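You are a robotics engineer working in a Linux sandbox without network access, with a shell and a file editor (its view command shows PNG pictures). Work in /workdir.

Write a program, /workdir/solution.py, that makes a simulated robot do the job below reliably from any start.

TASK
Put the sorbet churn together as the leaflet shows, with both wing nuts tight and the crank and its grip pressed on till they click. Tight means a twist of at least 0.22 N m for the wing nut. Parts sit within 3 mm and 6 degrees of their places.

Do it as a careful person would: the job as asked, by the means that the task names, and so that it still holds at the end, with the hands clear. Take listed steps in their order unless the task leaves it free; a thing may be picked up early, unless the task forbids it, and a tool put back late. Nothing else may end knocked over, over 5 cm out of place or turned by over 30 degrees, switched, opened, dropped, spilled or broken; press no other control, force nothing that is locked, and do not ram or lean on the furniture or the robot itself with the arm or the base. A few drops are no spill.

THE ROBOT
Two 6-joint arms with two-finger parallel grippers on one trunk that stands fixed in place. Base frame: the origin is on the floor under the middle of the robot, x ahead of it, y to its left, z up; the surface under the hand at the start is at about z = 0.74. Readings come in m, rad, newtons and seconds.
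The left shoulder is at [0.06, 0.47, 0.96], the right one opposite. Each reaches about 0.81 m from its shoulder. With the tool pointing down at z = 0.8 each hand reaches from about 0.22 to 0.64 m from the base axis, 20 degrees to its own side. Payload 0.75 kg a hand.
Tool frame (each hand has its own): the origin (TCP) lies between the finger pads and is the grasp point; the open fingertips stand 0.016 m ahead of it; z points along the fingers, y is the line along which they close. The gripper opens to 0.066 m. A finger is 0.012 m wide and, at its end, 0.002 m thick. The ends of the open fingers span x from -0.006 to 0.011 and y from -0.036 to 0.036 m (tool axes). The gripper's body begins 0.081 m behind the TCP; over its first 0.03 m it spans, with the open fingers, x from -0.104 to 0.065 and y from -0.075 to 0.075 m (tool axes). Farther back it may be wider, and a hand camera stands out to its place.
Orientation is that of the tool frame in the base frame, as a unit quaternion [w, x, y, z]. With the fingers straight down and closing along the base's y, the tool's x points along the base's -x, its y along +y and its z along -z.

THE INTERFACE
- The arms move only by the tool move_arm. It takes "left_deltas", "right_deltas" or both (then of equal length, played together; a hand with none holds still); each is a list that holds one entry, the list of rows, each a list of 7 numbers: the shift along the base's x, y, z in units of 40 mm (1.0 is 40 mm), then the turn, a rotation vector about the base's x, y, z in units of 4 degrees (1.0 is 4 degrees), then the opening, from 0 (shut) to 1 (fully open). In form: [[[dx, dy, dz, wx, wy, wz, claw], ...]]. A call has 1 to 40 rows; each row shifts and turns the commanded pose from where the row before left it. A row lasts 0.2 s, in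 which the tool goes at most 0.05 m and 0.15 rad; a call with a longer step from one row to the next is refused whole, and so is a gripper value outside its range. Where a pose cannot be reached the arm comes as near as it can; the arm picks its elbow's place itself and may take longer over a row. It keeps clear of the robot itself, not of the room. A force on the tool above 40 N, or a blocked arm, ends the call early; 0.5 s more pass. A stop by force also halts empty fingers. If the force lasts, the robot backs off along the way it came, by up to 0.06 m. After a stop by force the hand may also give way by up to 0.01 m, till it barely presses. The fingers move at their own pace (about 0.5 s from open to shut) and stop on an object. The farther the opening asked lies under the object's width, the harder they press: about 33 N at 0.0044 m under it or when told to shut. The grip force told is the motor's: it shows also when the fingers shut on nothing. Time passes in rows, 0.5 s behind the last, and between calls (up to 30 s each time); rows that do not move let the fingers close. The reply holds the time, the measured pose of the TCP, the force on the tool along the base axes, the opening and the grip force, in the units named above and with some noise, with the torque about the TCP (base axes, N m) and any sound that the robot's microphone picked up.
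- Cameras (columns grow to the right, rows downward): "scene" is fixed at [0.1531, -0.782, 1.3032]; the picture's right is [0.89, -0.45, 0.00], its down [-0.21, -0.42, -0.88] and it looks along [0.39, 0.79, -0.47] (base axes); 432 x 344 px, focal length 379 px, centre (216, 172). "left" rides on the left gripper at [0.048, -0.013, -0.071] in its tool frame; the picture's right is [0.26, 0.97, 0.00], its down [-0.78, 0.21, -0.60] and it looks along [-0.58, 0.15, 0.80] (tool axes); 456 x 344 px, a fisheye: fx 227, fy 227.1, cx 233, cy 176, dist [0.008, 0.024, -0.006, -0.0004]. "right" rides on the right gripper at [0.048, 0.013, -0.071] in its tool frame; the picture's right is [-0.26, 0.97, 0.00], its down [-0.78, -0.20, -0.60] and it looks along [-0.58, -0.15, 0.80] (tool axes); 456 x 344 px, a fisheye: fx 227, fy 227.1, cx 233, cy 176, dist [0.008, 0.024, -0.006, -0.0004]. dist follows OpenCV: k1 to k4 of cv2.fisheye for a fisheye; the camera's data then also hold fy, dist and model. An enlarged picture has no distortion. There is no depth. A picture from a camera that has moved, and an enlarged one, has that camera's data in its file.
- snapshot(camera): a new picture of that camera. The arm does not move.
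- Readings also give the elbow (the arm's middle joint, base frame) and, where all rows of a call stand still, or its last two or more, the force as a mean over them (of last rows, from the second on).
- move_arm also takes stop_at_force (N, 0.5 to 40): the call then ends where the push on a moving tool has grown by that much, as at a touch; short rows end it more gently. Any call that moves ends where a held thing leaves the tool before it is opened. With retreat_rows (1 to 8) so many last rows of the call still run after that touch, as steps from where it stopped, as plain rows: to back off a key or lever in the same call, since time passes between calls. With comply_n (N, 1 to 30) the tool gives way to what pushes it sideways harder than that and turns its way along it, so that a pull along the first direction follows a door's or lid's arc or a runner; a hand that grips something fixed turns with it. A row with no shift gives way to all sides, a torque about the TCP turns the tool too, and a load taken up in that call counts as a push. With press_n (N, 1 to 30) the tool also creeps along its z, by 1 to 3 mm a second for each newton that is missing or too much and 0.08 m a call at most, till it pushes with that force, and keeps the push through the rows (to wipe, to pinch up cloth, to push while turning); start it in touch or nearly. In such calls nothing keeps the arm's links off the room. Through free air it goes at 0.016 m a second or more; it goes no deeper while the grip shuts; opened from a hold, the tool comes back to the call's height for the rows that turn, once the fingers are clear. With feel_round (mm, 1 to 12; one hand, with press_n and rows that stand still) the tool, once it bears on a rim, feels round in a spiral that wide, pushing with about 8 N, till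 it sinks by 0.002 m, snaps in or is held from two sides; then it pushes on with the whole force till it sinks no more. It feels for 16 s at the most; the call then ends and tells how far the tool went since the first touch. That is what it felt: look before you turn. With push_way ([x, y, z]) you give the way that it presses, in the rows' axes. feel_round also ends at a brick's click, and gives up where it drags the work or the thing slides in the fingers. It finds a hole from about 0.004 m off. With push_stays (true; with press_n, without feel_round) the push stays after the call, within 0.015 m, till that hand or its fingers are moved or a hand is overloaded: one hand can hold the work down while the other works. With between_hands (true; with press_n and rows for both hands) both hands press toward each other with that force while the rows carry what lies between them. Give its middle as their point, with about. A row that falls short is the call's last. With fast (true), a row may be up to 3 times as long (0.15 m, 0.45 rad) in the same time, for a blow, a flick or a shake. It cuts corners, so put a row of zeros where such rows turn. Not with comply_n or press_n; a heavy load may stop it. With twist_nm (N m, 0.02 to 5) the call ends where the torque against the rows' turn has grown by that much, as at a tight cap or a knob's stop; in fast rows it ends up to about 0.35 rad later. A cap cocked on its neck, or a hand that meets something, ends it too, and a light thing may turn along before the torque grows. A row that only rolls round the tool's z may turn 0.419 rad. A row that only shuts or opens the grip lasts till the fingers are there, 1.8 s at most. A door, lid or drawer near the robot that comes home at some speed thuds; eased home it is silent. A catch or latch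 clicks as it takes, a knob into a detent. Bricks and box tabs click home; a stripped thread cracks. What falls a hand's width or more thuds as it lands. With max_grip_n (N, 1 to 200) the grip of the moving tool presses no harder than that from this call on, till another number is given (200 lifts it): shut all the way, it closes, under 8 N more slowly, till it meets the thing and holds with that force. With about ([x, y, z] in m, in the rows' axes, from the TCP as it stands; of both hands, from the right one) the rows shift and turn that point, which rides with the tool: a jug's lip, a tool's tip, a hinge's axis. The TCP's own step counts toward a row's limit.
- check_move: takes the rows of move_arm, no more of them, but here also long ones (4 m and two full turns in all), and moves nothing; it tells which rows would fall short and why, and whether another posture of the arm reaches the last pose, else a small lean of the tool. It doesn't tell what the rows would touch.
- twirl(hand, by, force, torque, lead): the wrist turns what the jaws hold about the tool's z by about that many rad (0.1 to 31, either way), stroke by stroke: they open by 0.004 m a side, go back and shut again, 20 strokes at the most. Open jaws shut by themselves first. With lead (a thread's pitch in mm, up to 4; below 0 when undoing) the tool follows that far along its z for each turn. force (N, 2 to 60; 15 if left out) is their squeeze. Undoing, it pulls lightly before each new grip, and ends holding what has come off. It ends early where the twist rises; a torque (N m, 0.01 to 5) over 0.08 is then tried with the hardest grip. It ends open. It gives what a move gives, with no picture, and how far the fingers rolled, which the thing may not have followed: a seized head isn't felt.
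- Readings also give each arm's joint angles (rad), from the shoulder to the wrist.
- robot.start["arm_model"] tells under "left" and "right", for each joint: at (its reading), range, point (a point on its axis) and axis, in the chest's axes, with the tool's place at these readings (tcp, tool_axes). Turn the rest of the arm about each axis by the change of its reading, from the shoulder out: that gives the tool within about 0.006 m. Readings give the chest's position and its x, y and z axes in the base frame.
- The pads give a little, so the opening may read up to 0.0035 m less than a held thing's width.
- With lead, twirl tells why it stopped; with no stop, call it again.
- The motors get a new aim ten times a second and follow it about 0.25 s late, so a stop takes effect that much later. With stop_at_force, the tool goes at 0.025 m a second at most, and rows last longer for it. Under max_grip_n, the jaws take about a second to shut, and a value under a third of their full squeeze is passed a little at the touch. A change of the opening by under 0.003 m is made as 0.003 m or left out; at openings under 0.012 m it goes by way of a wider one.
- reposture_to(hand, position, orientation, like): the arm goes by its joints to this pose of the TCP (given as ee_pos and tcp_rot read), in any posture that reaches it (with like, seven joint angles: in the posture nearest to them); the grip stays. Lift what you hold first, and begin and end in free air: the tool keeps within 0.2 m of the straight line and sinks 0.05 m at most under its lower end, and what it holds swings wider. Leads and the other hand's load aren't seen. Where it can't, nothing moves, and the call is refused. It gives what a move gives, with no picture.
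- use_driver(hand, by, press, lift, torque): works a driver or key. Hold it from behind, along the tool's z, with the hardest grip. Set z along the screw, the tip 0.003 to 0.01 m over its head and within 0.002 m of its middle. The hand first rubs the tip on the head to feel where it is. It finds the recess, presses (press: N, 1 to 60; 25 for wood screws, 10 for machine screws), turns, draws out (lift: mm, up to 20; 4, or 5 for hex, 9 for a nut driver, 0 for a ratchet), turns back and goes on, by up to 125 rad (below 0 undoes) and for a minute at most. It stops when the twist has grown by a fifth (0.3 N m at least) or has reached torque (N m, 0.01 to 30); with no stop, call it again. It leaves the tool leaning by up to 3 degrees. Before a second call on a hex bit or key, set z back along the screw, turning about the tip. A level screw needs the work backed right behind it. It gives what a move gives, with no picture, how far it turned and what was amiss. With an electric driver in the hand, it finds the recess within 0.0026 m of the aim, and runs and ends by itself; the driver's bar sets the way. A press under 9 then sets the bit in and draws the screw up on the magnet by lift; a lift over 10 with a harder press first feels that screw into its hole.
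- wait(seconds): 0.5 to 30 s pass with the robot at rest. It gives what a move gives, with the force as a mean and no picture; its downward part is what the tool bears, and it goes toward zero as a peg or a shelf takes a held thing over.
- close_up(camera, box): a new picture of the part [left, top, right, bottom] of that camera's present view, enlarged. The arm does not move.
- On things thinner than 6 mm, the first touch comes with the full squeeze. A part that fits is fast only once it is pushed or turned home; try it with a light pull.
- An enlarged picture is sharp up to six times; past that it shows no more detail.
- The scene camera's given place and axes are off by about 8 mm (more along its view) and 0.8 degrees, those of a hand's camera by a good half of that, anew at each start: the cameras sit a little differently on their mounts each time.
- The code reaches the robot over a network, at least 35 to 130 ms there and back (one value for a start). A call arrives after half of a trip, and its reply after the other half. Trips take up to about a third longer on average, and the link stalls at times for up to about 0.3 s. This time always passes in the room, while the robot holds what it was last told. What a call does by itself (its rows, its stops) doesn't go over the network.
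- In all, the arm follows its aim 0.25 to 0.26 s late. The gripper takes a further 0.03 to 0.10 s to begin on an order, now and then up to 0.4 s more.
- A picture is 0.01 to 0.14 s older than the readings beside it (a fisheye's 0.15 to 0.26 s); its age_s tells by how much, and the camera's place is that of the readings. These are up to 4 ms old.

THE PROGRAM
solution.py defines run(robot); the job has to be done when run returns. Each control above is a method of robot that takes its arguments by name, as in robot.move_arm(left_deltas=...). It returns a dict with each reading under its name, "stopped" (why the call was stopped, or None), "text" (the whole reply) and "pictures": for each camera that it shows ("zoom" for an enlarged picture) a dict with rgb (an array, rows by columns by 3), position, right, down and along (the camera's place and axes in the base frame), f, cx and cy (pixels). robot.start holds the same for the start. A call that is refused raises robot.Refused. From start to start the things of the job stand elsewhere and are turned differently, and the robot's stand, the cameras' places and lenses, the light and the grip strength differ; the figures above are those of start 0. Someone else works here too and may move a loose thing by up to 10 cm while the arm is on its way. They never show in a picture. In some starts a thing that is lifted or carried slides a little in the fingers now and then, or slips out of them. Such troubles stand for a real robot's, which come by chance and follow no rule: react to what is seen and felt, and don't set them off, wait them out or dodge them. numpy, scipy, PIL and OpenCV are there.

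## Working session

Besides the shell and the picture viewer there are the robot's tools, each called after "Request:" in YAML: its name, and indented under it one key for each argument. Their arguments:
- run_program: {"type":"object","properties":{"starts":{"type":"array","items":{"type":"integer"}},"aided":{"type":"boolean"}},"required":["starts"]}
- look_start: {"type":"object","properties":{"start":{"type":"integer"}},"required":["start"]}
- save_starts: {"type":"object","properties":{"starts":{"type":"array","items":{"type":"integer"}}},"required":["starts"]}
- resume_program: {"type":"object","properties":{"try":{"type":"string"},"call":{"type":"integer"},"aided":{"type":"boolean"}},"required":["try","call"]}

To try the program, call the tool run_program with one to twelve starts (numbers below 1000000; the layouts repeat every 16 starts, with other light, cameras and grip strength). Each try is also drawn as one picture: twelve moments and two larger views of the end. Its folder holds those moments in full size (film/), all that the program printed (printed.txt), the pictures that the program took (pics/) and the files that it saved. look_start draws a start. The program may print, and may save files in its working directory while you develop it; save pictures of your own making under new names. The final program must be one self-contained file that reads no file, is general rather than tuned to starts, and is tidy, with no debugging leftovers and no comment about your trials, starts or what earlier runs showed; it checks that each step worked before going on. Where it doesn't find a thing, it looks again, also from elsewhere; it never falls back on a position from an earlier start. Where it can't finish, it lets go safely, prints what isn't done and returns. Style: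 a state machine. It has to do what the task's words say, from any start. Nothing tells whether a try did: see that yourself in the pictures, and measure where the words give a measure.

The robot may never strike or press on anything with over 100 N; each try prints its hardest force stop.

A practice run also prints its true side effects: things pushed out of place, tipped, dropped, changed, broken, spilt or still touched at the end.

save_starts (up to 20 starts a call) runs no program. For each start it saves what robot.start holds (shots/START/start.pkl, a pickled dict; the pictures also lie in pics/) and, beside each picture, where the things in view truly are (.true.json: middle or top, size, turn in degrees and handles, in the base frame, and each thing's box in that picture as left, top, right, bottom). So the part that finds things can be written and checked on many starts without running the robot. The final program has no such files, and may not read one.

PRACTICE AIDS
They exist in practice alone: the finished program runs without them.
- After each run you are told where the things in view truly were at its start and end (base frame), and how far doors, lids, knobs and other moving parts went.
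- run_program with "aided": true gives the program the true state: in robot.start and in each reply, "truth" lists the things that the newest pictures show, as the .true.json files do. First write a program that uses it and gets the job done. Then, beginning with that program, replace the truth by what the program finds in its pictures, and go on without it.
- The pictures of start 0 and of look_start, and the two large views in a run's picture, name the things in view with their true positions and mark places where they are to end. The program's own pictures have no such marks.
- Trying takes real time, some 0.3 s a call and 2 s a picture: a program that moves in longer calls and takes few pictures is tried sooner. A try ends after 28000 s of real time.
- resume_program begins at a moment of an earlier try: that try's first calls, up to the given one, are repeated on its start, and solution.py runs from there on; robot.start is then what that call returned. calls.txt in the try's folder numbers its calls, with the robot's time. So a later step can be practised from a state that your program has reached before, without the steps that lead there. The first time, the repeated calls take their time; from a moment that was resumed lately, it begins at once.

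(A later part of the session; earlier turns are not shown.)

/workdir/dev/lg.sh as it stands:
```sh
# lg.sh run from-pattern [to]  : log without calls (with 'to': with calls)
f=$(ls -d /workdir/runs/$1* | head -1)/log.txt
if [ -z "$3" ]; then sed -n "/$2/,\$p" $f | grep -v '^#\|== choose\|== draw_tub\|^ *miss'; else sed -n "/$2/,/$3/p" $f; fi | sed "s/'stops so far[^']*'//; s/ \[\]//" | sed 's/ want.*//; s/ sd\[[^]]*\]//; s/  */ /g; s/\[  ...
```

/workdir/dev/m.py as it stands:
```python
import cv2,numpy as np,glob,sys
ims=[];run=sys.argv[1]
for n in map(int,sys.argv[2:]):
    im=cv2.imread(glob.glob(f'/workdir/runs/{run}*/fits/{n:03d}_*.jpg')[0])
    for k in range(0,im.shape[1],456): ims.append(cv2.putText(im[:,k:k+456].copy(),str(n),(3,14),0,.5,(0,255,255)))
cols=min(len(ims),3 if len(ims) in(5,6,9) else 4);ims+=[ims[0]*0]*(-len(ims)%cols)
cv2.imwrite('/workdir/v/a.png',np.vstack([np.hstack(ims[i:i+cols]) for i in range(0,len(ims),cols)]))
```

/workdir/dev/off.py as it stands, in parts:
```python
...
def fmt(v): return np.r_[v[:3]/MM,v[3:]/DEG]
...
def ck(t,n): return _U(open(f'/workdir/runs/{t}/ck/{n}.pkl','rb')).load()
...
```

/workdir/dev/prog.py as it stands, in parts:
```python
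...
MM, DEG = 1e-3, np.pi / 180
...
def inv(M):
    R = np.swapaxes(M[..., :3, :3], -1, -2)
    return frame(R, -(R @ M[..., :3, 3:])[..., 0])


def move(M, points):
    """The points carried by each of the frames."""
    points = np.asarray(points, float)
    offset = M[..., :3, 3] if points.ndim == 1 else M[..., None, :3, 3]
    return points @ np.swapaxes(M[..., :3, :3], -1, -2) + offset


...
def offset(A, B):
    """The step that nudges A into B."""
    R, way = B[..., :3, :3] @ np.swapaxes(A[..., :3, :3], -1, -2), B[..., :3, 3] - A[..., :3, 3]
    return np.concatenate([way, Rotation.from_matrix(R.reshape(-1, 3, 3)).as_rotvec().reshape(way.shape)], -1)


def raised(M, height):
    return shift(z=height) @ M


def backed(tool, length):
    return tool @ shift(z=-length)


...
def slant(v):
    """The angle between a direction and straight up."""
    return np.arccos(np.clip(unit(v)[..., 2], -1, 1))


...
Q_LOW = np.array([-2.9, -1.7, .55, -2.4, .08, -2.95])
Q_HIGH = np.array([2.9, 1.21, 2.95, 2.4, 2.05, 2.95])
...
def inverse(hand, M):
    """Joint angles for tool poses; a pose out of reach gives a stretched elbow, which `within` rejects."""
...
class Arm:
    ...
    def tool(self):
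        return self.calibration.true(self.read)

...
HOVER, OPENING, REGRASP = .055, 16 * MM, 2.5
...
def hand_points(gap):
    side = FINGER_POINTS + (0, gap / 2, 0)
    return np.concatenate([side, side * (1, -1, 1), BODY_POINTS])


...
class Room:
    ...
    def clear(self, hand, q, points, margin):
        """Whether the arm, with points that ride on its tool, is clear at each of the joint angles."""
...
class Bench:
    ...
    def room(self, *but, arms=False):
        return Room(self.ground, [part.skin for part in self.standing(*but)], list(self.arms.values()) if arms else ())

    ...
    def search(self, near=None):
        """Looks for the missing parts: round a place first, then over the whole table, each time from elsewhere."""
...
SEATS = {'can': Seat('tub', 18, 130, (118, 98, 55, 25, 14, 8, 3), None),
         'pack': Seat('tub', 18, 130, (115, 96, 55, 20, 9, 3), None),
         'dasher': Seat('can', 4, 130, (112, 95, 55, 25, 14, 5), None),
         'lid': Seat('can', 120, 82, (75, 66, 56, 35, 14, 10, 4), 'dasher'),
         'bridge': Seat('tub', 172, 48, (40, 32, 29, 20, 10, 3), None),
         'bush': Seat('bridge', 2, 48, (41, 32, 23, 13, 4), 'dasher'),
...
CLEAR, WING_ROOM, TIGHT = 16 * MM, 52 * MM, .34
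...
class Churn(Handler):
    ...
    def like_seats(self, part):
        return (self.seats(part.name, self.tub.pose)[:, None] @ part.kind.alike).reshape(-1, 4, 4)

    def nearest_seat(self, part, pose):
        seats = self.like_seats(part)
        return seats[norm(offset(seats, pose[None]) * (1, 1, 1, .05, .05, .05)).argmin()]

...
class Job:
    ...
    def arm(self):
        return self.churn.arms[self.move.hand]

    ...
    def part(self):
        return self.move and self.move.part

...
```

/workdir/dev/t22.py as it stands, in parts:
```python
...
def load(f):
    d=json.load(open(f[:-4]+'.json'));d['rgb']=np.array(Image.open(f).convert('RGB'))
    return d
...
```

```bash
cd /workdir && for s in 6 7 4 1; do echo "--- $s"; grep -E "twist_nm" runs/040_start$s/log.txt | sed "s/'stops so far[^']*'//; s/  */ /g; s/d\[0. 0. 0.\] //; s/ d\[[^]]*\]//" | cut -c1-260 | awk '{print}' | grep -n "" | grep -E "torque|twist_nm': 0.34" ; done; echo; W=150 sh dev/lg.sh 040_start6 "== screw" "== check" | grep -E "fit|twist" | head -34
```

```text
--- 6
13:#865 t1038 move r {'twist_nm': 0.12} n11 p[ 455.4 -174.4 943.5] F[-4.7, -4.0, -0.7] T-0.16 q0.51 gap18.9 [, 'stopped in row 4 (right hand): the torque grew by the amount asked; the commanded pose is now the measured one']
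14:#875 t1056 move r {'twist_nm': 0.34} n40 p[ 456.1 -173.9 943. ] F[-4.3, -3.8, -0.3] T0.01 q-1.95 gap17.7 [, 'stopped in row 27 (right hand): the torque grew by the amount asked; the commanded pose is now the measured one']
27:#1010 t1246 move r {'twist_nm': 0.12} n11 p[294. -16.1 948.3] F[4.0, 8.5, 8.1] T-0.07 q-0.09 gap17.8 [, 'stopped in row 3 (right hand): the torque grew by the amount asked; the commanded pose is now the measured one']
28:#1018 t1265 move r {'twist_nm': 0.34} n40 p[295.1 -13.8 943.2] F[4.8, 10.1, 5.5] T-0.06 q0.64 gap17.7 [, 'stopped in row 36 (right hand): the torque grew by the amount asked; the commanded pose is now the measured one']
--- 7
13:#788 t990 move r {'twist_nm': 0.12} n11 p[251.4 -29.2 943.9] F[4.1, 7.3, 2.5] T-0.13 q0.53 gap17.5 [, 'stopped in row 3 (right hand): the torque grew by the amount asked; the commanded pose is now the measured one']
14:#798 t1007 move r {'twist_nm': 0.34} n40 p[256.4 -26.5 944.8] F[4.5, 9.9, 6.1] T0.02 q0.93 gap18.8 [, 'stopped in row 29 (right hand): the torque grew by the amount asked; the commanded pose is now the measured one']
27:#935 t1200 move r {'twist_nm': 0.12} n11 p[ 448.4 -141.4 944.2] F[6.2, 6.0, 4.5] T-0.2 q1.56 gap17.8 [, 'stopped in row 8 (right hand): the torque grew by the amount asked; the commanded pose is now the measured one']
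28:#944 t1214 move r {'twist_nm': 0.34} n40 p[ 450.7 -144.6 945.2] F[-6.0, -4.1, -0.6] T0.0 q-1.32 gap17.8 [, 'stopped in row 22 (right hand): the torque grew by the amount asked; the commanded pose is now the measured one']
--- 4
13:#917 t1134 move r {'twist_nm': 0.12} n11 p[281.5 -1.4 944.9] F[3.5, 8.1, 3.8] T-0.21 q0.55 gap17.5 ['stopped in row 4 (right hand): the torque grew by the amount asked; the commanded pose is now the measured one']
14:#927 t1152 move r {'twist_nm': 0.34} n40 p[281.6 -1.3 944.2] F[6.9, 12.1, 5.2] T0.04 q-2.33 gap18.2 ['stopped in row 25 (right hand): the torque grew by the amount asked; the commanded pose is now the measured one']
--- 1
12:#925 t1213 move r {'twist_nm': 0.12} n11 p[330.3 -11.8 948.2] F[3.6, 5.9, 1.8] T-0.07 q2.34 gap17.0 ['stopped in row 10 (right hand): the torque grew by the amount asked; the commanded pose is now the measured one']
13:#934 t1230 move r {'twist_nm': 0.34} n40 p[331.3 -20.8 946.6] F[4.0, 6.0, 2.5] T-0.01 q-0.41 gap17.7 ['stopped in row 26 (right hand): the torque grew by the amount asked; the commanded pose is now the measured one']
25:#1088 t1452 move r {'twist_nm': 0.12} n11 p[ 515.2 -156.1 947.9] F[2.7, 1.4, 2.2] T-0.14 q2.38 gap17.7 ['stopped in row 10 (right hand): the torque grew by the amount asked; the commanded pose is now the measured one']
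26:#1097 t1470 move r {'twist_nm': 0.34} n40 p[ 513.8 -160.5 942.6] F[6.5, 4.2, 2.5] T0.05 q-0.54 gap18.0 ['stopped in row 24 (right hand): the torque grew by the amount asked; the commanded pose is now the measured one']

#776 t916 r {'twist_nm': 0.15 'press_n': 3 'push_way': [0 0 -1]} n10 d[0 0 0] p[460.5 -166.5 952.3] F[4.8 2.9 10.8] T0.03 q2.85 gap18.9
 fit314 #780 nut q0.56 n239 d[-1.2 -0.1 -1.8 0.5 0.4 0.8] at[458.2 -169.8 928] y-130.4
#783 t926 r {'twist_nm': 0.12} n11 d[0 0 0] p[461.2 -165.5 951.9] F[6.5 3.9 3.7] T0.04 q2.85 gap18.9
 fit315 #786 nut q0.58 n242 d[-0.1 0.1 -0.9 0.4 0.3 0] at[458.1 -169.7 927.1] y48.8
#792 t937 r {'twist_nm': 0.12} n11 d[0 0 0] p[461.1 -165.6 947] F[-6.7 -3.8 -0.6] T0.02 q2.86 gap18.9
 fit316 #795 nut q0.58 n247 d[0 0.1 -0.3 0.4 0.2 -0.2] at[458.1 -169.6 926.8] y-131.8
#800 t948 r {'twist_nm': 0.12} n11 d[0 0 0] p[459.8 -169.1 949.6] F[0.0 -1.5 -1.2] T0.05 q2.86 gap18.9
 fit317 #803 nut q0.59 n239 d[-1.8 -3.8 -0.4 0.2 0 -0.2] at[456.3 -173.4 926.4] y47.8
#808 t960 r {'twist_nm': 0.12} n11 d[0 0 0] p[459.4 -169.4 949] F[0.2 0.9 0.3] T0.05 q2.86 gap18.9
 fit318 #811 nut q0.59 n250 d[-0.3 0.4 -0.8 0.1 0.1 0.4] at[456 -173 925.6] y-131.9
#815 t969 r {'twist_nm': 0.12} n11 d[0 0 0] p[457.4 -170.7 948.7] F[6.6 4.1 -1.1] T0.07 q2.86 gap18.9
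 fit319 #818 nut q0.60 n235 d[-0.7 -2.1 -0.4 0.1 0 0.3] at[455.4 -175 925.3] y47.9
#824 t981 r {'twist_nm': 0.12} n11 d[0 0 0] p[458.5 -170.9 944] F[3.7 2.6 0.2] T0.03 q2.86 gap18.9
 fit320 #827 nut q0.58 n240 d[-0.2 0.1 -0.8 0.1 0.1 0.2] at[455.1 -175 924.5] y-132.0
#831 t991 r {'twist_nm': 0.12} n11 d[0 0 0] p[456.9 -173.4 950.5] F[-7.0 -4.1 -6.0] T0.03 q2.85 gap18.9
 fit321 #834 nut q0.59 n231 d[-0.8 -1.7 -0.6 0.1 0 -0.1] at[454.4 -176.7 923.8] y48.1
#838 t1002 r {'twist_nm': 0.12} n11 d[0 0 0] p[457.1 -173 947] F[7.4 6.4 -0.1] T0.03 q2.86 gap18.9
 fit322 #841 nut q0.61 n214 d[-0.1 0.4 -0.8 -0.1 0 0.3] at[454.3 -176.3 923.1] y-132.2
#846 t1011 r {'twist_nm': 0.12} n11 d[0 0 0] p[456.5 -173.7 943.2] F[4.1 3.2 -3.3] T0.03 q2.85 gap18.9
 fit323 #849 nut q0.58 n210 d[-0.3 -0.8 -0.6 0 0 -0.1] at[454 -177 922.5] y48.3
#852 t1021 r {'twist_nm': 0.12} n11 d[0 0 0] p[456.1 -174.4 946.1] F[7.2 4.0 0.2] T0.05 q2.85 gap18.9
 fit324 #855 nut q0.61 n217 d[-0.2 -0.3 -0.8 -0.1 0 0.2] at[453.8 -177.3 921.6] y-131.2
#858 t1030 r {'twist_nm': 0.12} n11 d[0 0 0] p[455.8 -174.6 947.2] F[4.6 3.3 0.1] T0.02 q2.85 gap18.9
 fit325 #861 nut q0.59 n212 d[-0.2 0.1 -0.5 0 0.1 0] at[453.6 -177.2 921.1] y48.3
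#865 t1038 r {'twist_nm': 0.12} n11 d[0 0 0] p[455.4 -174.4 943.5] F[-4.7 -4.0 -0.7] T-0.16 q0.51 gap18.9 [ 'stopped in row 4 (right hand): the torque
 fit326 #869 nut q0.54 n208 d[0.7 1.3 0.8 0 -0.1 1.1] at[454.3 -175.9 922] y3.6
#875 t1056 r {'twist_nm': 0.34} n40 d[0 0 0] p[456.1 -173.9 943] F[-4.3 -3.8 -0.3] T0.01 q-1.95 gap17.7 [ 'stopped in row 27 (right hand): the torque 
 fit327 #879 nut q0.59 n219 d[-0.4 0.1 -1 -0.1 0.1 26] at[453.8 -175.8 921] y-10.3
#920 t1122 r {'twist_nm': 0.15 'press_n': 3 'push_way': [0 0 -1]} n11 d[0 0 0] p[297.5 -14.9 953.6] F[-4.0 -7.2 0.6] T0.0 q2.81 gap18.9
 fit342 #923 nut q0.52 n248 d[-0.3 0.2 1.1 -0.6 0 -1.3] at[297.6 -15.4 931.1] y74.5
#928 t1133 r {'twist_nm': 0.12} n11 d[0 0 0] p[297.3 -15.4 953.8] F[2.0 1.7 0.4] T0.05 q2.85 gap18.9
 fit343 #931 nut q0.53 n243 d[0.3 -0.3 -0.9 -0.5 0.1 -0.2] at[297.9 -15.7 930.2] y-106.1
#937 t1145 r {'twist_nm': 0.12} n11 d[0 0 0] p[297.8 -14.3 955.6] F[6.2 11.1 1.6] T0.05 q2.86 gap18.9
 fit344 #940 nut q0.53 n248 d[-0.4 -0.3 -1.4 -0.6 0.2 0.3] at[297.5 -16 928.9] y73.7
```

```bash
cd /workdir && W=150 sh dev/lg.sh 040_start10 "== recover #663" "TROUBLE check" | grep -vE "wait|whole|dasher q0\.[012]" | tail -52
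```

```text
== recover #663
#664 t858 l n7 d[-0.1 -1.3 72.3] p[392.9 -77.6 1099.8] F[-14.9 19.2 -10.5] T0.06 q-0.64 gap13.3 miss[-10.6 -7.3 18 -1.8 -2.5 -2.4]
 fit272 #666 dasher q0.41 n315 d[0.9 10 3.5 3.9 0 3.1] at[388.2 -82.2 916.9] y21.5
== insert #666
#667 t863 l n10 d[-22.1 -6.6 10.7] p[373.1 -89.7 1096.1] F[10.4 -24.3 5.6] T0.08 q0.50 gap13.3
 fit288 #670 dasher q0.45 n636 d[-1.3 1.4 0.8 -0.3 -0.5 -0.1] at[383.7 -93.2 915.4] y62.6
#671 t866 l n2 d[10.6 -0.7 -35.4] p[382 -86.6 1080.6] F[-2.6 4.6 -0.2] T-0.08 q0.50 gap13.3 miss[-2.9 -1.5 1.2 0 -0.1 -0.6]
#672 t866 l n1 d[-6.3 -3 6.7] p[378.6 -89.2 1077.6] F[6.0 -11.8 4.9] T0.11 q0.49 gap13.3 miss[0.4 1.1 4.2 -0.2 -0.2 0.1]
#673 t867 l n1 d[2.3 4.3 19.5] p[378.3 -88.5 1086.8] F[3.4 -7.9 -1.5] T0.09 q0.48 gap13.3 miss[0.8 0.3 -5 -0.1 0.1 0.2]
#674 t868 l n1 d[0.7 1.5 -2.5] p[378.9 -88.5 1083.6] F[11.1 -25.6 5.1] T0.08 q0.50 gap13.3 miss[0.1 0.4 -1.8 0.3 0.1 -0.2]
 fit291 #677 dasher q0.46 n627 d[-0.2 -1 -0.1 -0.2 0 -0] at[385.2 -91.7 902.6] y63.2
#678 t871 l n1 d[0.3 -0.4 -11.5] p[379.5 -87.1 1077.6] F[8.4 -19.7 5.4] T0.06 q0.50 gap13.3 miss[-0.3 -0.6 -0.7 0.1 -0.1 -0.2]
#679 t872 l n2 d[-2.5 -0.9 -18.8] p[379.3 -85.2 1054.3] F[10.1 -23.0 3.3] T0.09 q0.53 gap13.3 miss[-0.3 -2.4 -0.5 -0.2 0.1 0.1]
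#680 t873 l n2 d[0.7 -4.8 -38.7] p[377.7 -90.5 1050.5] F[1.8 -5.9 12.5] T0.13 q0.55 gap13.3 miss[1.1 3 -13.7 0.7 2 1.1]
#681 t876 l {'press_n': 10 'push_way': [0 0 -1] 'feel_round': 4} n5 d[0 0 0] p[376.9 -91.9 1047.2] F[3.3 -8.2 4.0] T0.15 q0.55 gap14.1 ['the left tool
 TROUBLE insert the dasher does not go in
== recover #681
#682 t878 l n7 d[1 -1.6 69] p[376.8 -92.7 1115.1] F[-9.1 21.0 -10.7] T-0.06 q0.42 gap13.3 miss[0.7 0.5 -1.8 0.2 -0.9 -0]
 fit292 #684 dasher q0.47 n289 d[-4 5.1 0.9 1.5 1 -2.7] at[385.3 -90.9 935.2] y58.4
== insert #684
#685 t880 l n1 d[0.9 8.7 -5.4] p[382.4 -87.8 1094.7] F[9.8 -23.7 4.7] T0.01 q0.56 gap13.3
 fit295 #688 dasher q0.45 n339 d[-4.4 7.3 -1.9 1.8 1.8 0.3] at[383.9 -83.1 913.2] y63.3
#689 t882 l n1 d[-3.7 -2.7 -13.5] p[379.2 -90.5 1081.8] F[10.8 -23.0 2.6] T0.1 q0.62 gap13.3 miss[-1.2 0.6 0.4 -0.2 -0.2 0.1]
 fit298 #692 dasher q0.46 n639 d[-0.3 -2.8 2.9 -0.7 0.3 -0] at[385.4 -91.9 903.3] y62.9
#693 t885 l n1 d[-1.5 0.9 -7.9] p[377.1 -88.8 1074.3] F[9.4 -22.5 4.2] T0.11 q0.66 gap13.3 miss[0.3 -0.4 -0.2 0 0.2 -0.4]
#694 t885 l n1 d[3.8 0 1.1] p[378 -88.1 1072.9] F[0.3 -2.6 -5.5] T0.06 q0.64 gap13.3 miss[-0.5 -1.1 1.3 -0.2 -0.2 -0.1]
#695 t886 l n1 d[-2.9 -2.8 -0.2] p[377.5 -90.1 1074.8] F[5.0 -11.0 -0.2] T0.12 q0.64 gap13.3 miss[-0.1 0.9 -0.6 0.3 0.1 0.2]
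#696 t887 l n1 d[0.1 1.3 -2.9] p[377.2 -89.3 1073.3] F[6.6 -13.4 -1.1] T-0.08 q0.65 gap13.3 miss[0.2 0.1 0.9 0.1 0 0]
 fit301 #699 dasher q0.47 n636 d[0.6 -0.3 -1.1 0.1 -0.4 -0.1] at[385.5 -90 893.8] y62.9
#700 t890 l n1 d[4.9 -0.4 3.8] p[379.2 -87.9 1078.2] F[-3.4 6.9 -7.1] T0.13 q0.64 gap13.3 miss[-1.1 -0.8 -2.8 0.3 0.2 -0.3]
#701 t890 l n1 d[-3.6 -2.8 -13] p[377.7 -89.8 1078] F[3.3 -8.2 4.5] T0.12 q0.65 gap13.3 miss[0.3 1.1 -2.6 0.7 0.2 0.1]
#702 t891 l n1 d[2.7 2.2 -0.1] p[377.2 -88.8 1076.7] F[-4.7 10.7 -4.6] T-0.07 q0.64 gap13.3 miss[0.9 0.1 -1.3 0.1 0 0.1]
#703 t892 l n1 d[1 -0.2 -1.3] p[379.1 -87.6 1076.6] F[-1.6 0.9 1.1] T0.14 q0.64 gap13.3 miss[-1 -1.1 -1.2 0 0 -0.1]
#704 t893 l n1 d[-3.5 -2.6 -0.7] p[376.4 -89.3 1076.4] F[-2.8 8.4 -2.6] T-0.03 q0.65 gap13.3 miss[1.7 0.6 -1 0.1 0 -0]
#705 t894 l n2 d[2.8 2.9 -27] p[377.2 -87.5 1050.7] F[0.0 2.5 0.2] T-0.06 q0.70 gap13.3 miss[0.7 -1.1 1.5 -0.2 -0.1 -0.1]
#706 t895 l n1 d[0.4 -0.8 -15.6] p[377.3 -88.1 1039] F[0.8 -3.4 4.4] T0.13 q0.72 gap13.3 miss[0.5 -0.4 -3.8 0 0 0.2]
#707 t896 l n1 d[-0.9 -1.1 -3.9] p[377.9 -88.6 1034.6] F[0.4 -1.3 4.3] T0.15 q0.73 gap13.3 miss[-0.2 0.1 0.6 0 0.1 0.2]
#708 t897 l n5 d[-1 0.9 -39.7] p[378 -86.8 995.9] F[0.7 -2.2 4.8] T0.15 q0.85 gap13.3 miss[-0.7 -1.6 -1 0.2 0.2 -0]
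#709 t898 l n2 d[-1.3 -1 -31.3] p[378.2 -87.7 965.1] F[1.1 -3.0 4.0] T0.16 q0.95 gap13.3 miss[-1.3 -0.6 -0.5 0.1 0.1 -0.5]
#710 t899 l n1 d[-1.5 -0.4 -11.6] p[375.9 -87.9 953] F[0.4 -1.6 4.4] T0.19 q0.97 gap13.3 miss[0.9 -0.4 0.5 -0.1 0 0.4]
#711 t900 l n1 d[0.7 -0.2 -8.6] p[376.5 -88.2 944.4] F[1.4 -2.9 4.6] T0.19 q0.99 gap13.3 miss[0.3 -0.1 0.1 -0.2 -0.3 -0.1]
#712 t901 l n1 d[0.1 0.1 -5] p[376.8 -87.9 939.7] F[1.6 -2.7 4.7] T0.21 q1.03 gap13.3 miss[-0.2 -0.3 -0.4 -0.1 0.3 -0.1]
== let_go #712
#713 t902 l n1 d[0 0 0] p[375.2 -88.4 936.9] F[-0.3 3.5 0.8] T-0.23 q1.04 gap29.2
#714 t903 l n6 d[1.3 -0.6 78.8] p[376.6 -89.8 994] F[1.6 -1.1 -7.0] T-0.15 q0.84 gap29.2 miss[-0.7 1.2 -1.6 -0.2 0 -0.1]
#715 t904 l n1 d[0 0 0] p[376.8 -89.8 994.7] F[1.5 -2.2 -5.4] T-0.07 q0.84 gap65.9
== check #715
 TROUBLE check the dasher is not where it was
```

```bash
cd /workdir && W=150 sh dev/lg.sh 040_start10 "== check #715" "TROUBLE recover" | grep -vE "wait" | head -14;  python3 dev/m.py 040_start10 301 304
```

```text
== check #715
 fit302 #716 whole q0.55 n451 d[-0.3 0.2 5.3 0.6 0.3 0.2] at[384.8 -89.7 744.6] y138.3
 fit303 #718 whole q0.55 n433 d[1.1 -0.4 0.1 -0.1 -0.2 0] at[386.2 -90.3 739.5] y138.1
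 fit304 #718 dasher q0.19 n268 d[1.4 -0.8 -1 0.2 -1.1 -2.3] at[387.5 -89.2 760.2] y60.9
 fit305 #718 dasher q0.18 n272 d[1 0.1 -0.7 0.3 -1 -0.4] at[386.2 -89.2 760.1] y62.7
 TROUBLE check the dasher is not where it was
== recover #718
#719 t909 l n12 d[-26.2 258.3 125.2] p[356 166.3 1140.1] F[11.2 -7.0 4.5] T0.18 q-0.63 gap65.9
#720 t912 r n10 d[5.1 216.7 -73.1] p[369.2 -158.8 1023.6] F[-7.7 -6.8 -2.4] T0.11 q0.21 gap65.9
 fit306 #722 whole q0.47 n415 d[-0.4 0.1 0.4 0.1 0.2 -0.1] at[384.6 -89.8 739.8] y138.0
 fit307 #724 whole q0.54 n422 d[-0.6 -0.7 1.9 -0.3 0.5 0.1] at[384.4 -90.6 741.3] y138.2
 fit308 #724 dasher q0.17 n427 d[1.3 -0.5 -4 -2.1 -0.6 6.7] at[386.4 -89.7 756.9] y69.7
 fit309 #724 dasher q0.16 n451 d[-0.6 2.1 -4 -0.9 0 -5.7] at[384.5 -87.1 756.8] y77.3
```

View /workdir/v/a.png

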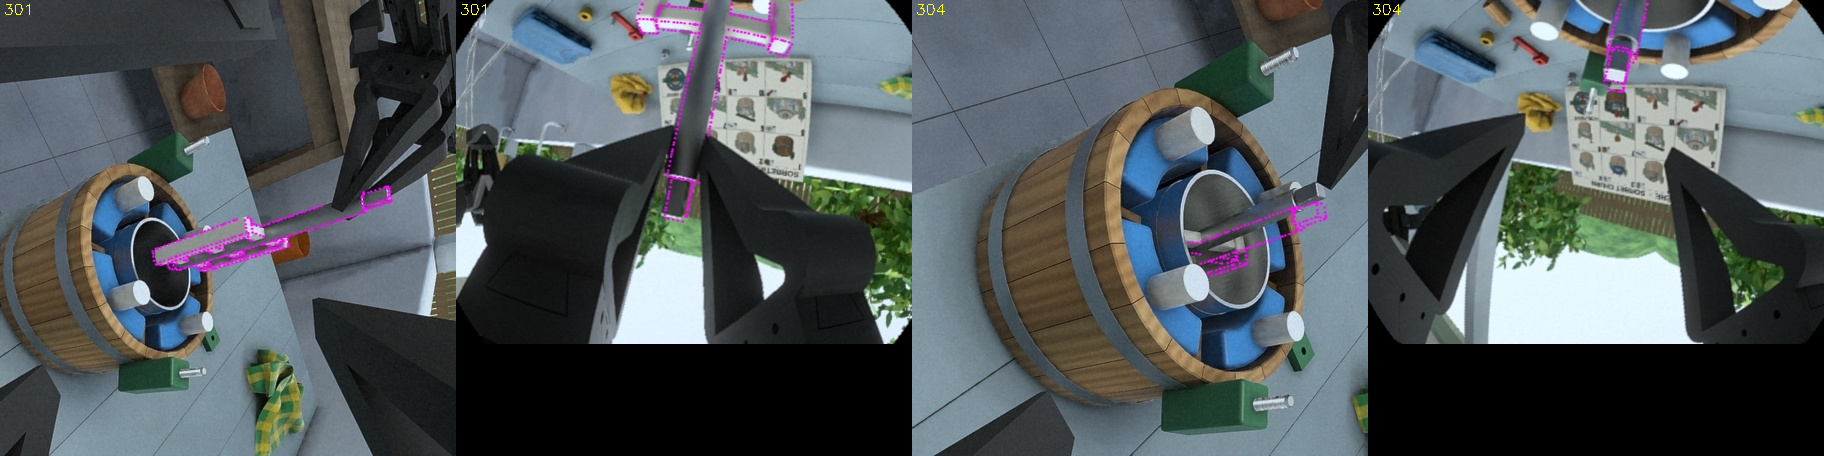

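```bash
cd /workdir && for s in 0 4 13; do grep -B3 "cannot be brought" runs/040_start$s/log.txt | grep "^==" ; grep -B30 "cannot be brought" runs/040_start$s/log.txt | grep "^== pick" | cut -c1-120; done
cat > dev/t54.py <<'E'
exec(open('/workdir/dev/off.py').read())
import re
for s in (0,4,13):
    t=f'040_start{s}';L=open(f'/workdir/runs/{t}/log.txt').read().split('\n')
    for i,l in enumerate(L):
        if 'cannot be brought' in l:
            n=int(re.search(r'#(\d+)',[x for x in L[:i] if x.startswith('== insert')][-1]).group(1))
            job=ck(t,n);b=job.churn;arm=job.arm;part=arm.load.part
            goals=b.like_seats(part);tools=goals@inv(arm.load.pose);rise=SEATS[part.name].entry*MM+CLEAR;room=b.room();gap=arm.load.width+OPENING
            print(s,n,part.name,arm.hand,'inhand',fmt(offset(inv(job.move.grasp),arm.load.pose)))
            q,high,behind=(inverse(arm.hand,p) for p in (tools,raised(tools,rise),backed(tools,min(rise,HOVER))))
            m=np.min([np.minimum(x-Q_LOW,Q_HIGH-x) for x in (q,high,behind)],0)
            for k in np.argsort(-m.min(1))[:3]:
                print('   ',np.round(m[k]*100),np.maximum(abs(q-high),abs(q-behind))[k].max().round(2),[room.clear(arm.hand,q[k:k+1],hand_points(g),0)[0] for g in (gap,gap-8*MM)],room.clear(arm.hand,behind[k:k+1],hand_points(gap),1),room.clear(arm.hand,behind[k:k+1],hand_points(gap),0),'lean',(slant(-tools[k,:3,2])/DEG).round())
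E
python3 dev/t54.py
```

```text
== insert #778 cpu88
== pick bush right cost0.1 lean5/5 [ 582.6 -390.9]->[417.9 -97.6] #765 cpu88
== insert #438 cpu65
== pick pack right cost0.0 lean0/0 [ 376.8 -152.7]->[ 379.6 -151.5] #427 cpu64
== insert #505 cpu79
== insert #529 cpu81
== recover #529 cpu81
== insert #530 cpu81
== pick pack right cost0.7 lean20/20 [441.3 -68.4]->[439.8 -71.7] #491 cpu79
== pick pack right cost0.7 lean20/20 [ 581.9 -294.9]->[439.8 -71.7] #518 cpu80
0 778 bush right inhand [-1.  -0.2 -2.9  0.  -0.4 -0. ]
    [209.  68.  47. 240.  52. 294.] 0.2 [np.False_, np.False_] [ True] [ True] lean 5.0
    [208.  68.  47. 238.  52. 269.] 0.2 [np.False_, np.False_] [ True] [ True] lean 5.0
    [210.  68.  46. 238.  52. 266.] 0.2 [np.False_, np.False_] [ True] [ True] lean 5.0
4 438 pack right inhand [-0.2 -0.6 -4.8  0.3 -0.1  1.5]
    [212.  81.  62. 239.  40. 285.] 0.45 [np.False_, np.True_] [ True] [ True] lean 0.0
    [209.  32. -35. 240.  -1. 151.] 0.73 [np.True_, np.True_] [ True] [ True] lean 0.0
    [191.  32. -35. 239.  -1.  11.] 0.76 [np.False_, np.True_] [ True] [ True] lean 0.0
13 505 pack right inhand [-0.7  0.6 -3.7  0.3  0.2  1.7]
    [208.  71.  50. 236.  74. 286.] 0.45 [np.False_, np.True_] [ True] [ True] lean 20.0
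13 529 pack right inhand [-4.   0.4 -3.7  0.  -0.5  0.2]
    [207.  70.  49. 236.  72. 283.] 0.45 [np.False_, np.True_] [ True] [ True] lean 19.0
13 530 pack right inhand [-3.2  0.4 -2.8  0.1 -0.4  0.4]
    [207.  71.  49. 236.  72. 284.] 0.45 [np.False_, np.True_] [ True] [ True] lean 20.0
```

```bash
cd /workdir && cat > dev/t55.py <<'E'
exec(open('/workdir/dev/off.py').read())
import re,glob
for s in (0,1,2,4,5,6,7,10,13):
    t=f'040_start{s}';L=open(f'/workdir/runs/{t}/log.txt').read().split('\n')
    for i,l in enumerate(L):
        if l.startswith('  CHECK pack'):
            j=[k for k in range(i) if L[k].startswith('== let_go')][-1];n=int(re.search(r'#(\d+)',L[j]).group(1))
            job=ck(t,n);b=job.churn;arm=job.arm;part=arm.load.part
            pose=arm.tool@arm.load.pose;seat=b.nearest_seat(part,pose);R=seat[:3,:3]
            chk=np.array(re.search(r'miss\[([^]]*)\]',l).group(1).split(),float)
            P=lambda x:np.array(re.search(r' p\[([^]]*)\]',x).group(1).split(),float)
            calls=[x for x in L[:j] if x.startswith('#') and ' move ' in x][-1];nxt=[x for x in L[j:] if x.startswith('#')][0]
            F=re.search(r'F\[([^]]*)\]',calls).group(1)
            m=fmt(offset(seat,pose));T=arm.tool[:3,:3]
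            print(s,arm.hand[0],'held',m,'chk',chk[[0,1,5]],'err pack',((chk[:3]-m[:3])@R)[:2],'tool',((chk[:3]-m[:3])*(1,1,0)@T)[:2],'jump',P(nxt)-P(calls),F)
E
python3 dev/t55.py | sed 's/  */ /g; s/\[ /[/g'
```

```text
0 r held [-0.3 -0. 3. -0.1 0.1 0. ] chk [-1.7 2.9 -0.6] err pack [-2.9 -1.3] tool [-0.4 3.2] jump [1.4 0.9 4.4] 7.9, 6.4, -6.2
0 r held [-0.6 0.2 3. -0. 0.1 -0.2] chk [-2.1 1.7 0.6] err pack [-1.6 -1.5] tool [-0.1 2.2] jump [0. 0.2 0.1] -2.5, -1.9, -2.8
0 r held [-0.2 -0.3 2.9 0.1 0. 0. ] chk [-0.5 2.2 1. ] err pack [-2.5 -0.2] tool [-1.6 1.9] jump [0.1 -0.1 1.2] 13.5, 10.5, -3.2
0 r held [0.1 -0.1 3.2 -0. 0. -0. ] chk [1.3 -0.3 -0. ] err pack [-1.2 0.2] tool [-0.1 -1.2] jump [0.4 1. 2. ] -7.7, -10.9, -4.4
0 l held [0.4 -0.1 2.3 0.1 -0.1 0.2] chk [-0.3 0.5 -0.8] err pack [0.6 0.6] tool [0.7 -0.3] jump [0.1 -1.5 1.1] 0.7, 0.3, -4.1
0 r held [0.1 0.2 3. 0.1 -0.2 0.3] chk [-1.4 2.5 1.3] err pack [-1.4 2.3] tool [0.6 2.6] jump [-0.9 0.6 -0.7] 1.7, 0.3, 3.1
0 r held [0.1 0.2 2.3 -0. -0.1 0.2] chk [-0.1 0.9 0.5] err pack [-0.2 0.7] tool [-0.3 0.6] jump [-0.2 -0.2 0. ] 5.8, 5.3, 0.3
1 r held [-0.2 0.2 3.1 -0.1 -0. 0.1] chk [1.9 -0.9 0.3] err pack [-2. 1.2] tool [0.7 -2.2] jump [0.2 -1.1 -1.8] 4.1, 4.9, 1.5
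1 r held [0.2 0.1 2.8 0.2 0.1 -0. ] chk [-0.2 1.6 -0.3] err pack [-1.6 -0.3] tool [-0.6 1.5] jump [-1. 0.3 -0.8] 1.6, 1.9, 2.2
1 r held [0.2 -0.2 2.2 -0. 0.1 -0.4] chk [1.3 -0.2 -0. ] err pack [1.1 -0.1] tool [-0.2 -1. ] jump [1.4 1.2 3.1] -14.2, -9.5, -2.5
1 r held [1.2 0. 2.3 0.1 -0.3 0.3] chk [3. -0.2 1.7] err pack [-0.3 -1.8] tool [-1.4 -0.8] jump [0. 1.2 4.5] 4.1, 4.6, -8.9
1 r held [-1.4 0.2 1.5 0.1 0.2 0.1] chk [-0.4 -0.3 -1.1] err pack [-0.6 -1. ] tool [-0.3 -1.1] jump [1.4 -0.4 4.1] 4.6, 6.1, -9.6
2 r held [0.3 0.5 3.1 0. -0.1 -0.1] chk [-0.1 1.8 0.2] err pack [-1.3 -0.2] tool [-0.5 1.2] jump [-0.1 -0.2 0.2] 2.7, 1.5, -4.0
2 r held [0. -0.1 2.7 -0.1 0. -0.1] chk [0.7 -2.3 2.1] err pack [-0.4 2.3] tool [1.7 -1.5] jump [-1.1 -1.2 -0.1] 4.6, 8.5, -3.8
2 r held [0.4 0.5 2.2 -0. -0.1 0.1] chk [1.8 -1.2 0.1] err pack [-1.1 1.9] tool [0.5 -2.1] jump [0.3 -0.1 -0.8] -2.9, -2.7, 1.3
2 r held [0.6 0.1 3.8 -0. -0. -0. ] chk [1.2 -1.2 0.2] err pack [0.4 -1.3] tool [0.6 -1.2] jump [0.8 0.4 6.1] 5.3, 3.6, -10.2
2 l held [-0.4 -1.4 4.4 -0.2 -0.1 -0.3] chk [-0.5 -0.8 -0.6] err pack [0.6 0. ] tool [0.5 0.3] jump [0.9 0.7 -0.3] 2.1, -2.8, 0.8
4 r held [-0.4 -0.4 3.1 -0. -0.1 0.1] chk [1. -1.1 -0.1] err pack [-1.3 0.9] tool [0.5 -1.5] jump [-0.5 -0.2 0.3] -3.0, -5.1, -0.4
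4 r held [2.6 1.6 2. 0.3 -0.4 -0.1] chk [3.7 2.5 1.3] err pack [-0.8 1.2] tool [-0.3 1.4] jump [0. 0. 0.] 4.9, 5.0, -2.5
4 r held [-2.2 -1.4 3.7 -0.2 0.2 -0.1] chk [-2.8 -1.2 0.2] err pack [-0.3 -0.5] tool [0.3 0.5] jump [0.2 0.1 0.2] -2.1, -1.6, -3.8
4 r held [0.7 0.3 2.8 0. -0.1 -0.3] chk [0.9 0.9 -0.5] err pack [-0.5 0.3] tool [-0.4 0.5] jump [-0.3 -0.2 0. ] 4.0, 3.4, -2.4
4 r held [-0.1 -0.2 3.6 -0.2 -0.1 0.4] chk [-0.2 1. 0.4] err pack [1.2 -0.1] tool [1. -0.5] jump [0.8 1. 0.9] -5.1, -6.4, -5.8
4 r held [0.2 -0.3 2.7 -0.2 0.1 0.1] chk [0.5 0.8 0.5] err pack [0.5 1. ] tool [-1.1 0.1] jump [0.2 1.3 1.4] -7.0, -6.6, -4.1
5 r held [0.5 0.5 3. 0.2 -0.1 0.1] chk [0.2 2.5 -0.6] err pack [-2. -0.4] tool [-0.7 1.9] jump [0.9 0.5 4.3] 2.9, 2.6, -9.4
6 r held [-0.3 -0.5 2.4 -0.1 0. 0. ] chk [-0.3 -0.1 -0. ] err pack [-0.4 0.1] tool [-0.3 0.2] jump [1. 0.9 0.2] -2.2, -1.9, -8.1
6 r held [1.6 0.3 3.9 0.1 -0.3 -0.1] chk [1.7 0.7 0.4] err pack [-0.1 -0.4] tool [-0.4 -0.1] jump [-0.1 2. 4.5] 2.0, 3.7, -9.6
6 r held [1.3 -0.2 2.9 -0.1 -0.2 -0. ] chk [2.8 -0.1 -1.7] err pack [0.1 -1.5] tool [-1.1 -1. ] jump [-0.2 0.1 -0.2] -0.1, 0.9, 2.4
6 r held [-0.6 -0.3 2.4 -0.1 0. 0.1] chk [1.7 0.2 -1.2] err pack [0.4 -2.3] tool [-1.4 -1.8] jump [-0.1 1.1 3. ] 5.5, 7.7, -5.9
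6 r held [-0.2 0. 2. -0. -0.1 0. ] chk [0.7 -0.3 -0.7] err pack [0.9 -0.4] tool [-0.3 -0.9] jump [0.5 0. 0.2] 7.7, 5.9, -2.1
7 r held [0.3 0.2 2.7 -0. -0.1 0.1] chk [1.8 -0.6 -0.5] err pack [-1.4 0.9] tool [0.1 -1.7] jump [-0.4 0.4 1.2] 3.8, 6.3, -7.5
7 r held [-0.4 -0.1 2.4 -0.2 -0. -0.1] chk [-0.4 0.5 0. ] err pack [-0.6 0.1] tool [-0.4 0.5] jump [0.6 1. 1.1] -6.7, -7.9, -2.9
7 r held [-0.1 -0.3 2.9 -0.1 -0.2 -0.1] chk [1.2 -0.6 -0.1] err pack [1.2 -0.5] tool [-0.5 -1.2] jump [0.1 0.9 0.9] 0.0, 1.3, -8.2
7 r held [0.2 0.3 4.2 -0. -0. 0. ] chk [0.5 0.5 -0.3] err pack [0.2 -0.3] tool [-0.3 -0. ] jump [0.8 1.6 0.7] -8.1, -13.1, -3.3
10 r held [-0.2 0. 2.9 -0.1 0.1 0.3] chk [-1.4 1.8 -4.6] err pack [1.1 -1.8] tool [-0.5 2.1] jump [-0.9 0.7 0.3] -6.5, -7.1, -5.5
10 r held [-0.8 -0. 3.8 0. -0. 0.4] chk [-0.6 -0. -0.2] err pack [-0.2 0. ] tool [-0.1 -0.2] jump [-0.8 -0.2 -0.1] 3.8, 4.3, 0.7
10 r held [-0.3 -0.1 3.1 0. 0.1 0.3] chk [-1.8 0.5 0.1] err pack [-0.7 -1.5] tool [0.9 1.4] jump [-0.1 -0.2 -1.6] -1.5, -1.0, 1.2
10 r held [0.5 -0.3 4.1 -0.1 -0.1 0.2] chk [0.2 1.1 -0. ] err pack [-0.2 1.4] tool [-0.8 1.2] jump [1. 1.6 3.9] 2.4, 2.0, -7.9
10 r held [1.5 0.3 3. 0.2 -0.1 0. ] chk [2.5 1.5 -1.4] err pack [1.2 -1. ] tool [-1.4 -0.3] jump [0.5 1.9 3.9] 1.0, 0.3, -8.0
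10 r held [0.5 0.1 3.2 0. -0.1 -0.2] chk [1.6 1. -1.4] err pack [0.9 -1.2] tool [-1.3 -0.5] jump [0.8 2. 5.3] 3.8, 5.9, -8.7
13 r held [0. -0.4 2.1 -0. -0. -0.2] chk [0.2 0.4 0.3] err pack [-0.8 0.1] tool [-0.7 0.5] jump [0.8 -0.6 0.2] -1.3, -1.2, -5.1
13 r held [0. 0.7 4.3 0.1 0.1 -0.1] chk [0.3 1.1 -0.6] err pack [-0.2 -0.4] tool [-0.1 -0.5] jump [0.2 -0.1 0.2] 0.0, 1.8, -6.2
13 l held [-0.2 0.1 2. 0.1 0.1 -0.2] chk [-1.1 1.2 -0.5] err pack [1. 1.] tool [1.3 -0.3] jump [0.8 -1.1 2.8] -5.0, 6.6, -6.2
13 r held [2.1 2. 5.4 0.4 -0.3 0.4] chk [1.4 3.3 1.5] err pack [-0.8 1.2] tool [0.9 1. ] jump [1.6 -0.8 5.8] 5.0, 7.7, -9.0
13 r held [-1. 1.1 2.6 -0.1 -0.2 -0.2] chk [-0.3 1.5 0.1] err pack [0.7 0.5] tool [-0.8 -0.1] jump [0.3 0.3 2.8] 13.6, 15.5, -5.3
```

```bash
cd /workdir && cat > dev/t56.py <<'E'
exec(open('/workdir/dev/off.py').read())
import re,glob
D=[]
for s in (0,1,2,4,5,6,7,10,13):
    t=f'040_start{s}';L=open(f'/workdir/runs/{t}/log.txt').read().split('\n')
    for i,l in enumerate(L):
        if l.startswith('  CHECK pack'):
            j=[k for k in range(i) if L[k].startswith('== let_go')][-1];n=int(re.search(r'#(\d+)',L[j]).group(1))
            j0=[k for k in range(i) if L[k].startswith('== insert')][-1];n0=int(re.search(r'#(\d+)',L[j0]).group(1))
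            before=ck(t,n0).arm.load.pose
            job=ck(t,n);b=job.churn;arm=job.arm;part=arm.load.part
            pose=arm.tool@arm.load.pose;seat=b.nearest_seat(part,pose);R=seat[:3,:3]
            chk=np.array(re.search(r'miss\[([^]]*)\]',l).group(1).split(),float)
            m=fmt(offset(seat,pose));T=arm.tool[:3,:3]
            e=((chk[:3]-m[:3])*(1,1,0)@T)[:2]
            g=inv(job.move.grasp)
            cap=lambda P:move(P,(0,0,.138))/MM
            sd=re.search(r'sd\[([^]]*)\]',[x for x in L[j0:j] if ' pack q' in x][-1]).group(1)
            d=fmt(offset(before,arm.load.pose))
            D.append([*e,*d,*fmt(offset(g,arm.load.pose)),*fmt(offset(g,before)),*(cap(arm.load.pose)-cap(before))])
            print(s,arm.hand[0],'err',e,'feel tilt',fmt(offset(g,before))[3:5],'gauge tilt',fmt(offset(g,arm.load.pose))[3:5],'cap shift',(cap(arm.load.pose)-cap(before))[:2],'sd',sd)
D=np.array(D);np.set_printoptions(precision=2)
print(np.corrcoef(D.T)[:2,2:]);print(D.std(0))
E
python3 dev/t56.py | sed 's/  */ /g; s/\[ /[/g' | tail -24
```

```text
5 r err [-0.7 1.9] feel tilt [-0. -0.2] gauge tilt [0.8 -0.1] cap shift [1.2 2.1] sd 0.2 0.2 0.2 0.2 0.1 0.2
6 r err [-0.3 0.2] feel tilt [0.8 0.1] gauge tilt [0.3 -0.1] cap shift [0.5 -0.6] sd 0.2 0.2 0.2 0.2 0.1 0.2
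6 r err [-0.4 -0.1] feel tilt [-0.8 -0.6] gauge tilt [-0.4 0.1] cap shift [-0.7 0.3] sd 0.1 0.3 0.3 0.2 0.1 0.2
6 r err [-1.1 -1. ] feel tilt [0.2 0.5] gauge tilt [-0.1 0.3] cap shift [1.6 -0.3] sd 0.1 0.1 0.2 0.1 0.1 0.1
6 r err [-1.4 -1.8] feel tilt [-1.1 0.6] gauge tilt [-1. 0.7] cap shift [0.8 -0.4] sd 0.1 0.1 0.2 0.1 0.1 0.1
6 r err [-0.3 -0.9] feel tilt [-0.2 -0.6] gauge tilt [-0.3 -0.5] cap shift [1.5 0.3] sd 0.2 0.3 0.3 0.2 0.1 0.2
7 r err [0.1 -1.7] feel tilt [-0.2 -0.9] gauge tilt [-0.2 -0.5] cap shift [0.4 -0.2] sd 0.1 0.3 0.3 0.2 0.1 0.2
7 r err [-0.4 0.5] feel tilt [0.2 -0.2] gauge tilt [1. 0.7] cap shift [-2.7 1.3] sd 0.2 0.2 0.2 0.1 0.1 0.2
7 r err [-0.5 -1.2] feel tilt [0.4 0. ] gauge tilt [-0.4 -0.5] cap shift [2.2 -0.1] sd 0.2 0.3 0.3 0.2 0.1 0.2
7 r err [-0.3 -0. ] feel tilt [0. 0.7] gauge tilt [0.4 0.4] cap shift [1.1 0.5] sd 0.2 0.1 0.2 0.1 0.1 0.1
10 r err [-0.5 2.1] feel tilt [-0.6 0.3] gauge tilt [0.1 0.5] cap shift [1.1 0.7] sd 0.1 0.3 0.3 0.2 0.1 0.2
10 r err [-0.1 -0.2] feel tilt [0. 0.] gauge tilt [0.4 0.2] cap shift [-0. 0.3] sd 0.1 0.3 0.2 0.2 0.1 0.1
10 r err [0.9 1.4] feel tilt [-0.1 -0.4] gauge tilt [0.4 -0.1] cap shift [-0.5 0.5] sd 0.2 0.2 0.2 0.2 0.1 0.2
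10 r err [-0.8 1.2] feel tilt [0.6 0.5] gauge tilt [0.2 -0.1] cap shift [2.4 -1.2] sd 0.2 0.3 0.3 0.2 0.1 0.2
10 r err [-1.4 -0.3] feel tilt [-0.1 0.5] gauge tilt [0.7 0.9] cap shift [0.7 1.2] sd 0.2 0.2 0.3 0.2 0.1 0.2
10 r err [-1.3 -0.5] feel tilt [-0.7 0.4] gauge tilt [-0.5 0.2] cap shift [1.5 -0.3] sd 0.1 0.1 0.2 0.1 0.1 0.1
13 r err [-0.7 0.5] feel tilt [0.7 0.1] gauge tilt [0.2 0.7] cap shift [-0.5 -0.8] sd 0.2 0.2 0.2 0.2 0.1 0.2
13 r err [-0.1 -0.5] feel tilt [0.1 -0. ] gauge tilt [0.5 0.7] cap shift [-0.7 -0.2] sd 0.2 0.3 0.3 0.2 0.1 0.2
13 l err [1.3 -0.3] feel tilt [-0.1 -0.1] gauge tilt [-0.2 -0.1] cap shift [-0.5 0.3] sd 0.2 0.1 0.2 0.1 0.1 0.2
13 r err [0.9 1. ] feel tilt [-0.4 0.1] gauge tilt [0.3 0.4] cap shift [2.5 -0.1] sd 0.2 0.4 0.4 0.2 0.1 0.2
13 r err [-0.8 -0.1] feel tilt [0. -0.4] gauge tilt [0.1 -0.6] cap shift [1.2 0.7] sd 0.2 0.3 0.3 0.2 0.1 0.2
[[-0.27 0.29 0.18 0.08 -0.01 -0.1 -0.43 0.32 0.42 0.04 -0.15 -0.03 -0.16 0.18 0.39 -0.04 -0.18 0.04 -0.35 0.25 0.2 ]
 [-0.11 -0.5 0.39 0.04 -0.09 0.33 0.1 -0.51 0.33 0.21 0.09 0.47 0.24 -0.24 0.07 0.15 0.23 0.34 -0.04 -0.34 0.35]]
[0.76 1.3 1.55 0.96 1.38 0.51 0.56 0.57 1.49 1.37 1.95 0.47 0.57 0.87 1.34 0.91 1.44 0.51 0.44 0.65 1.25 1.29 1.36]
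```

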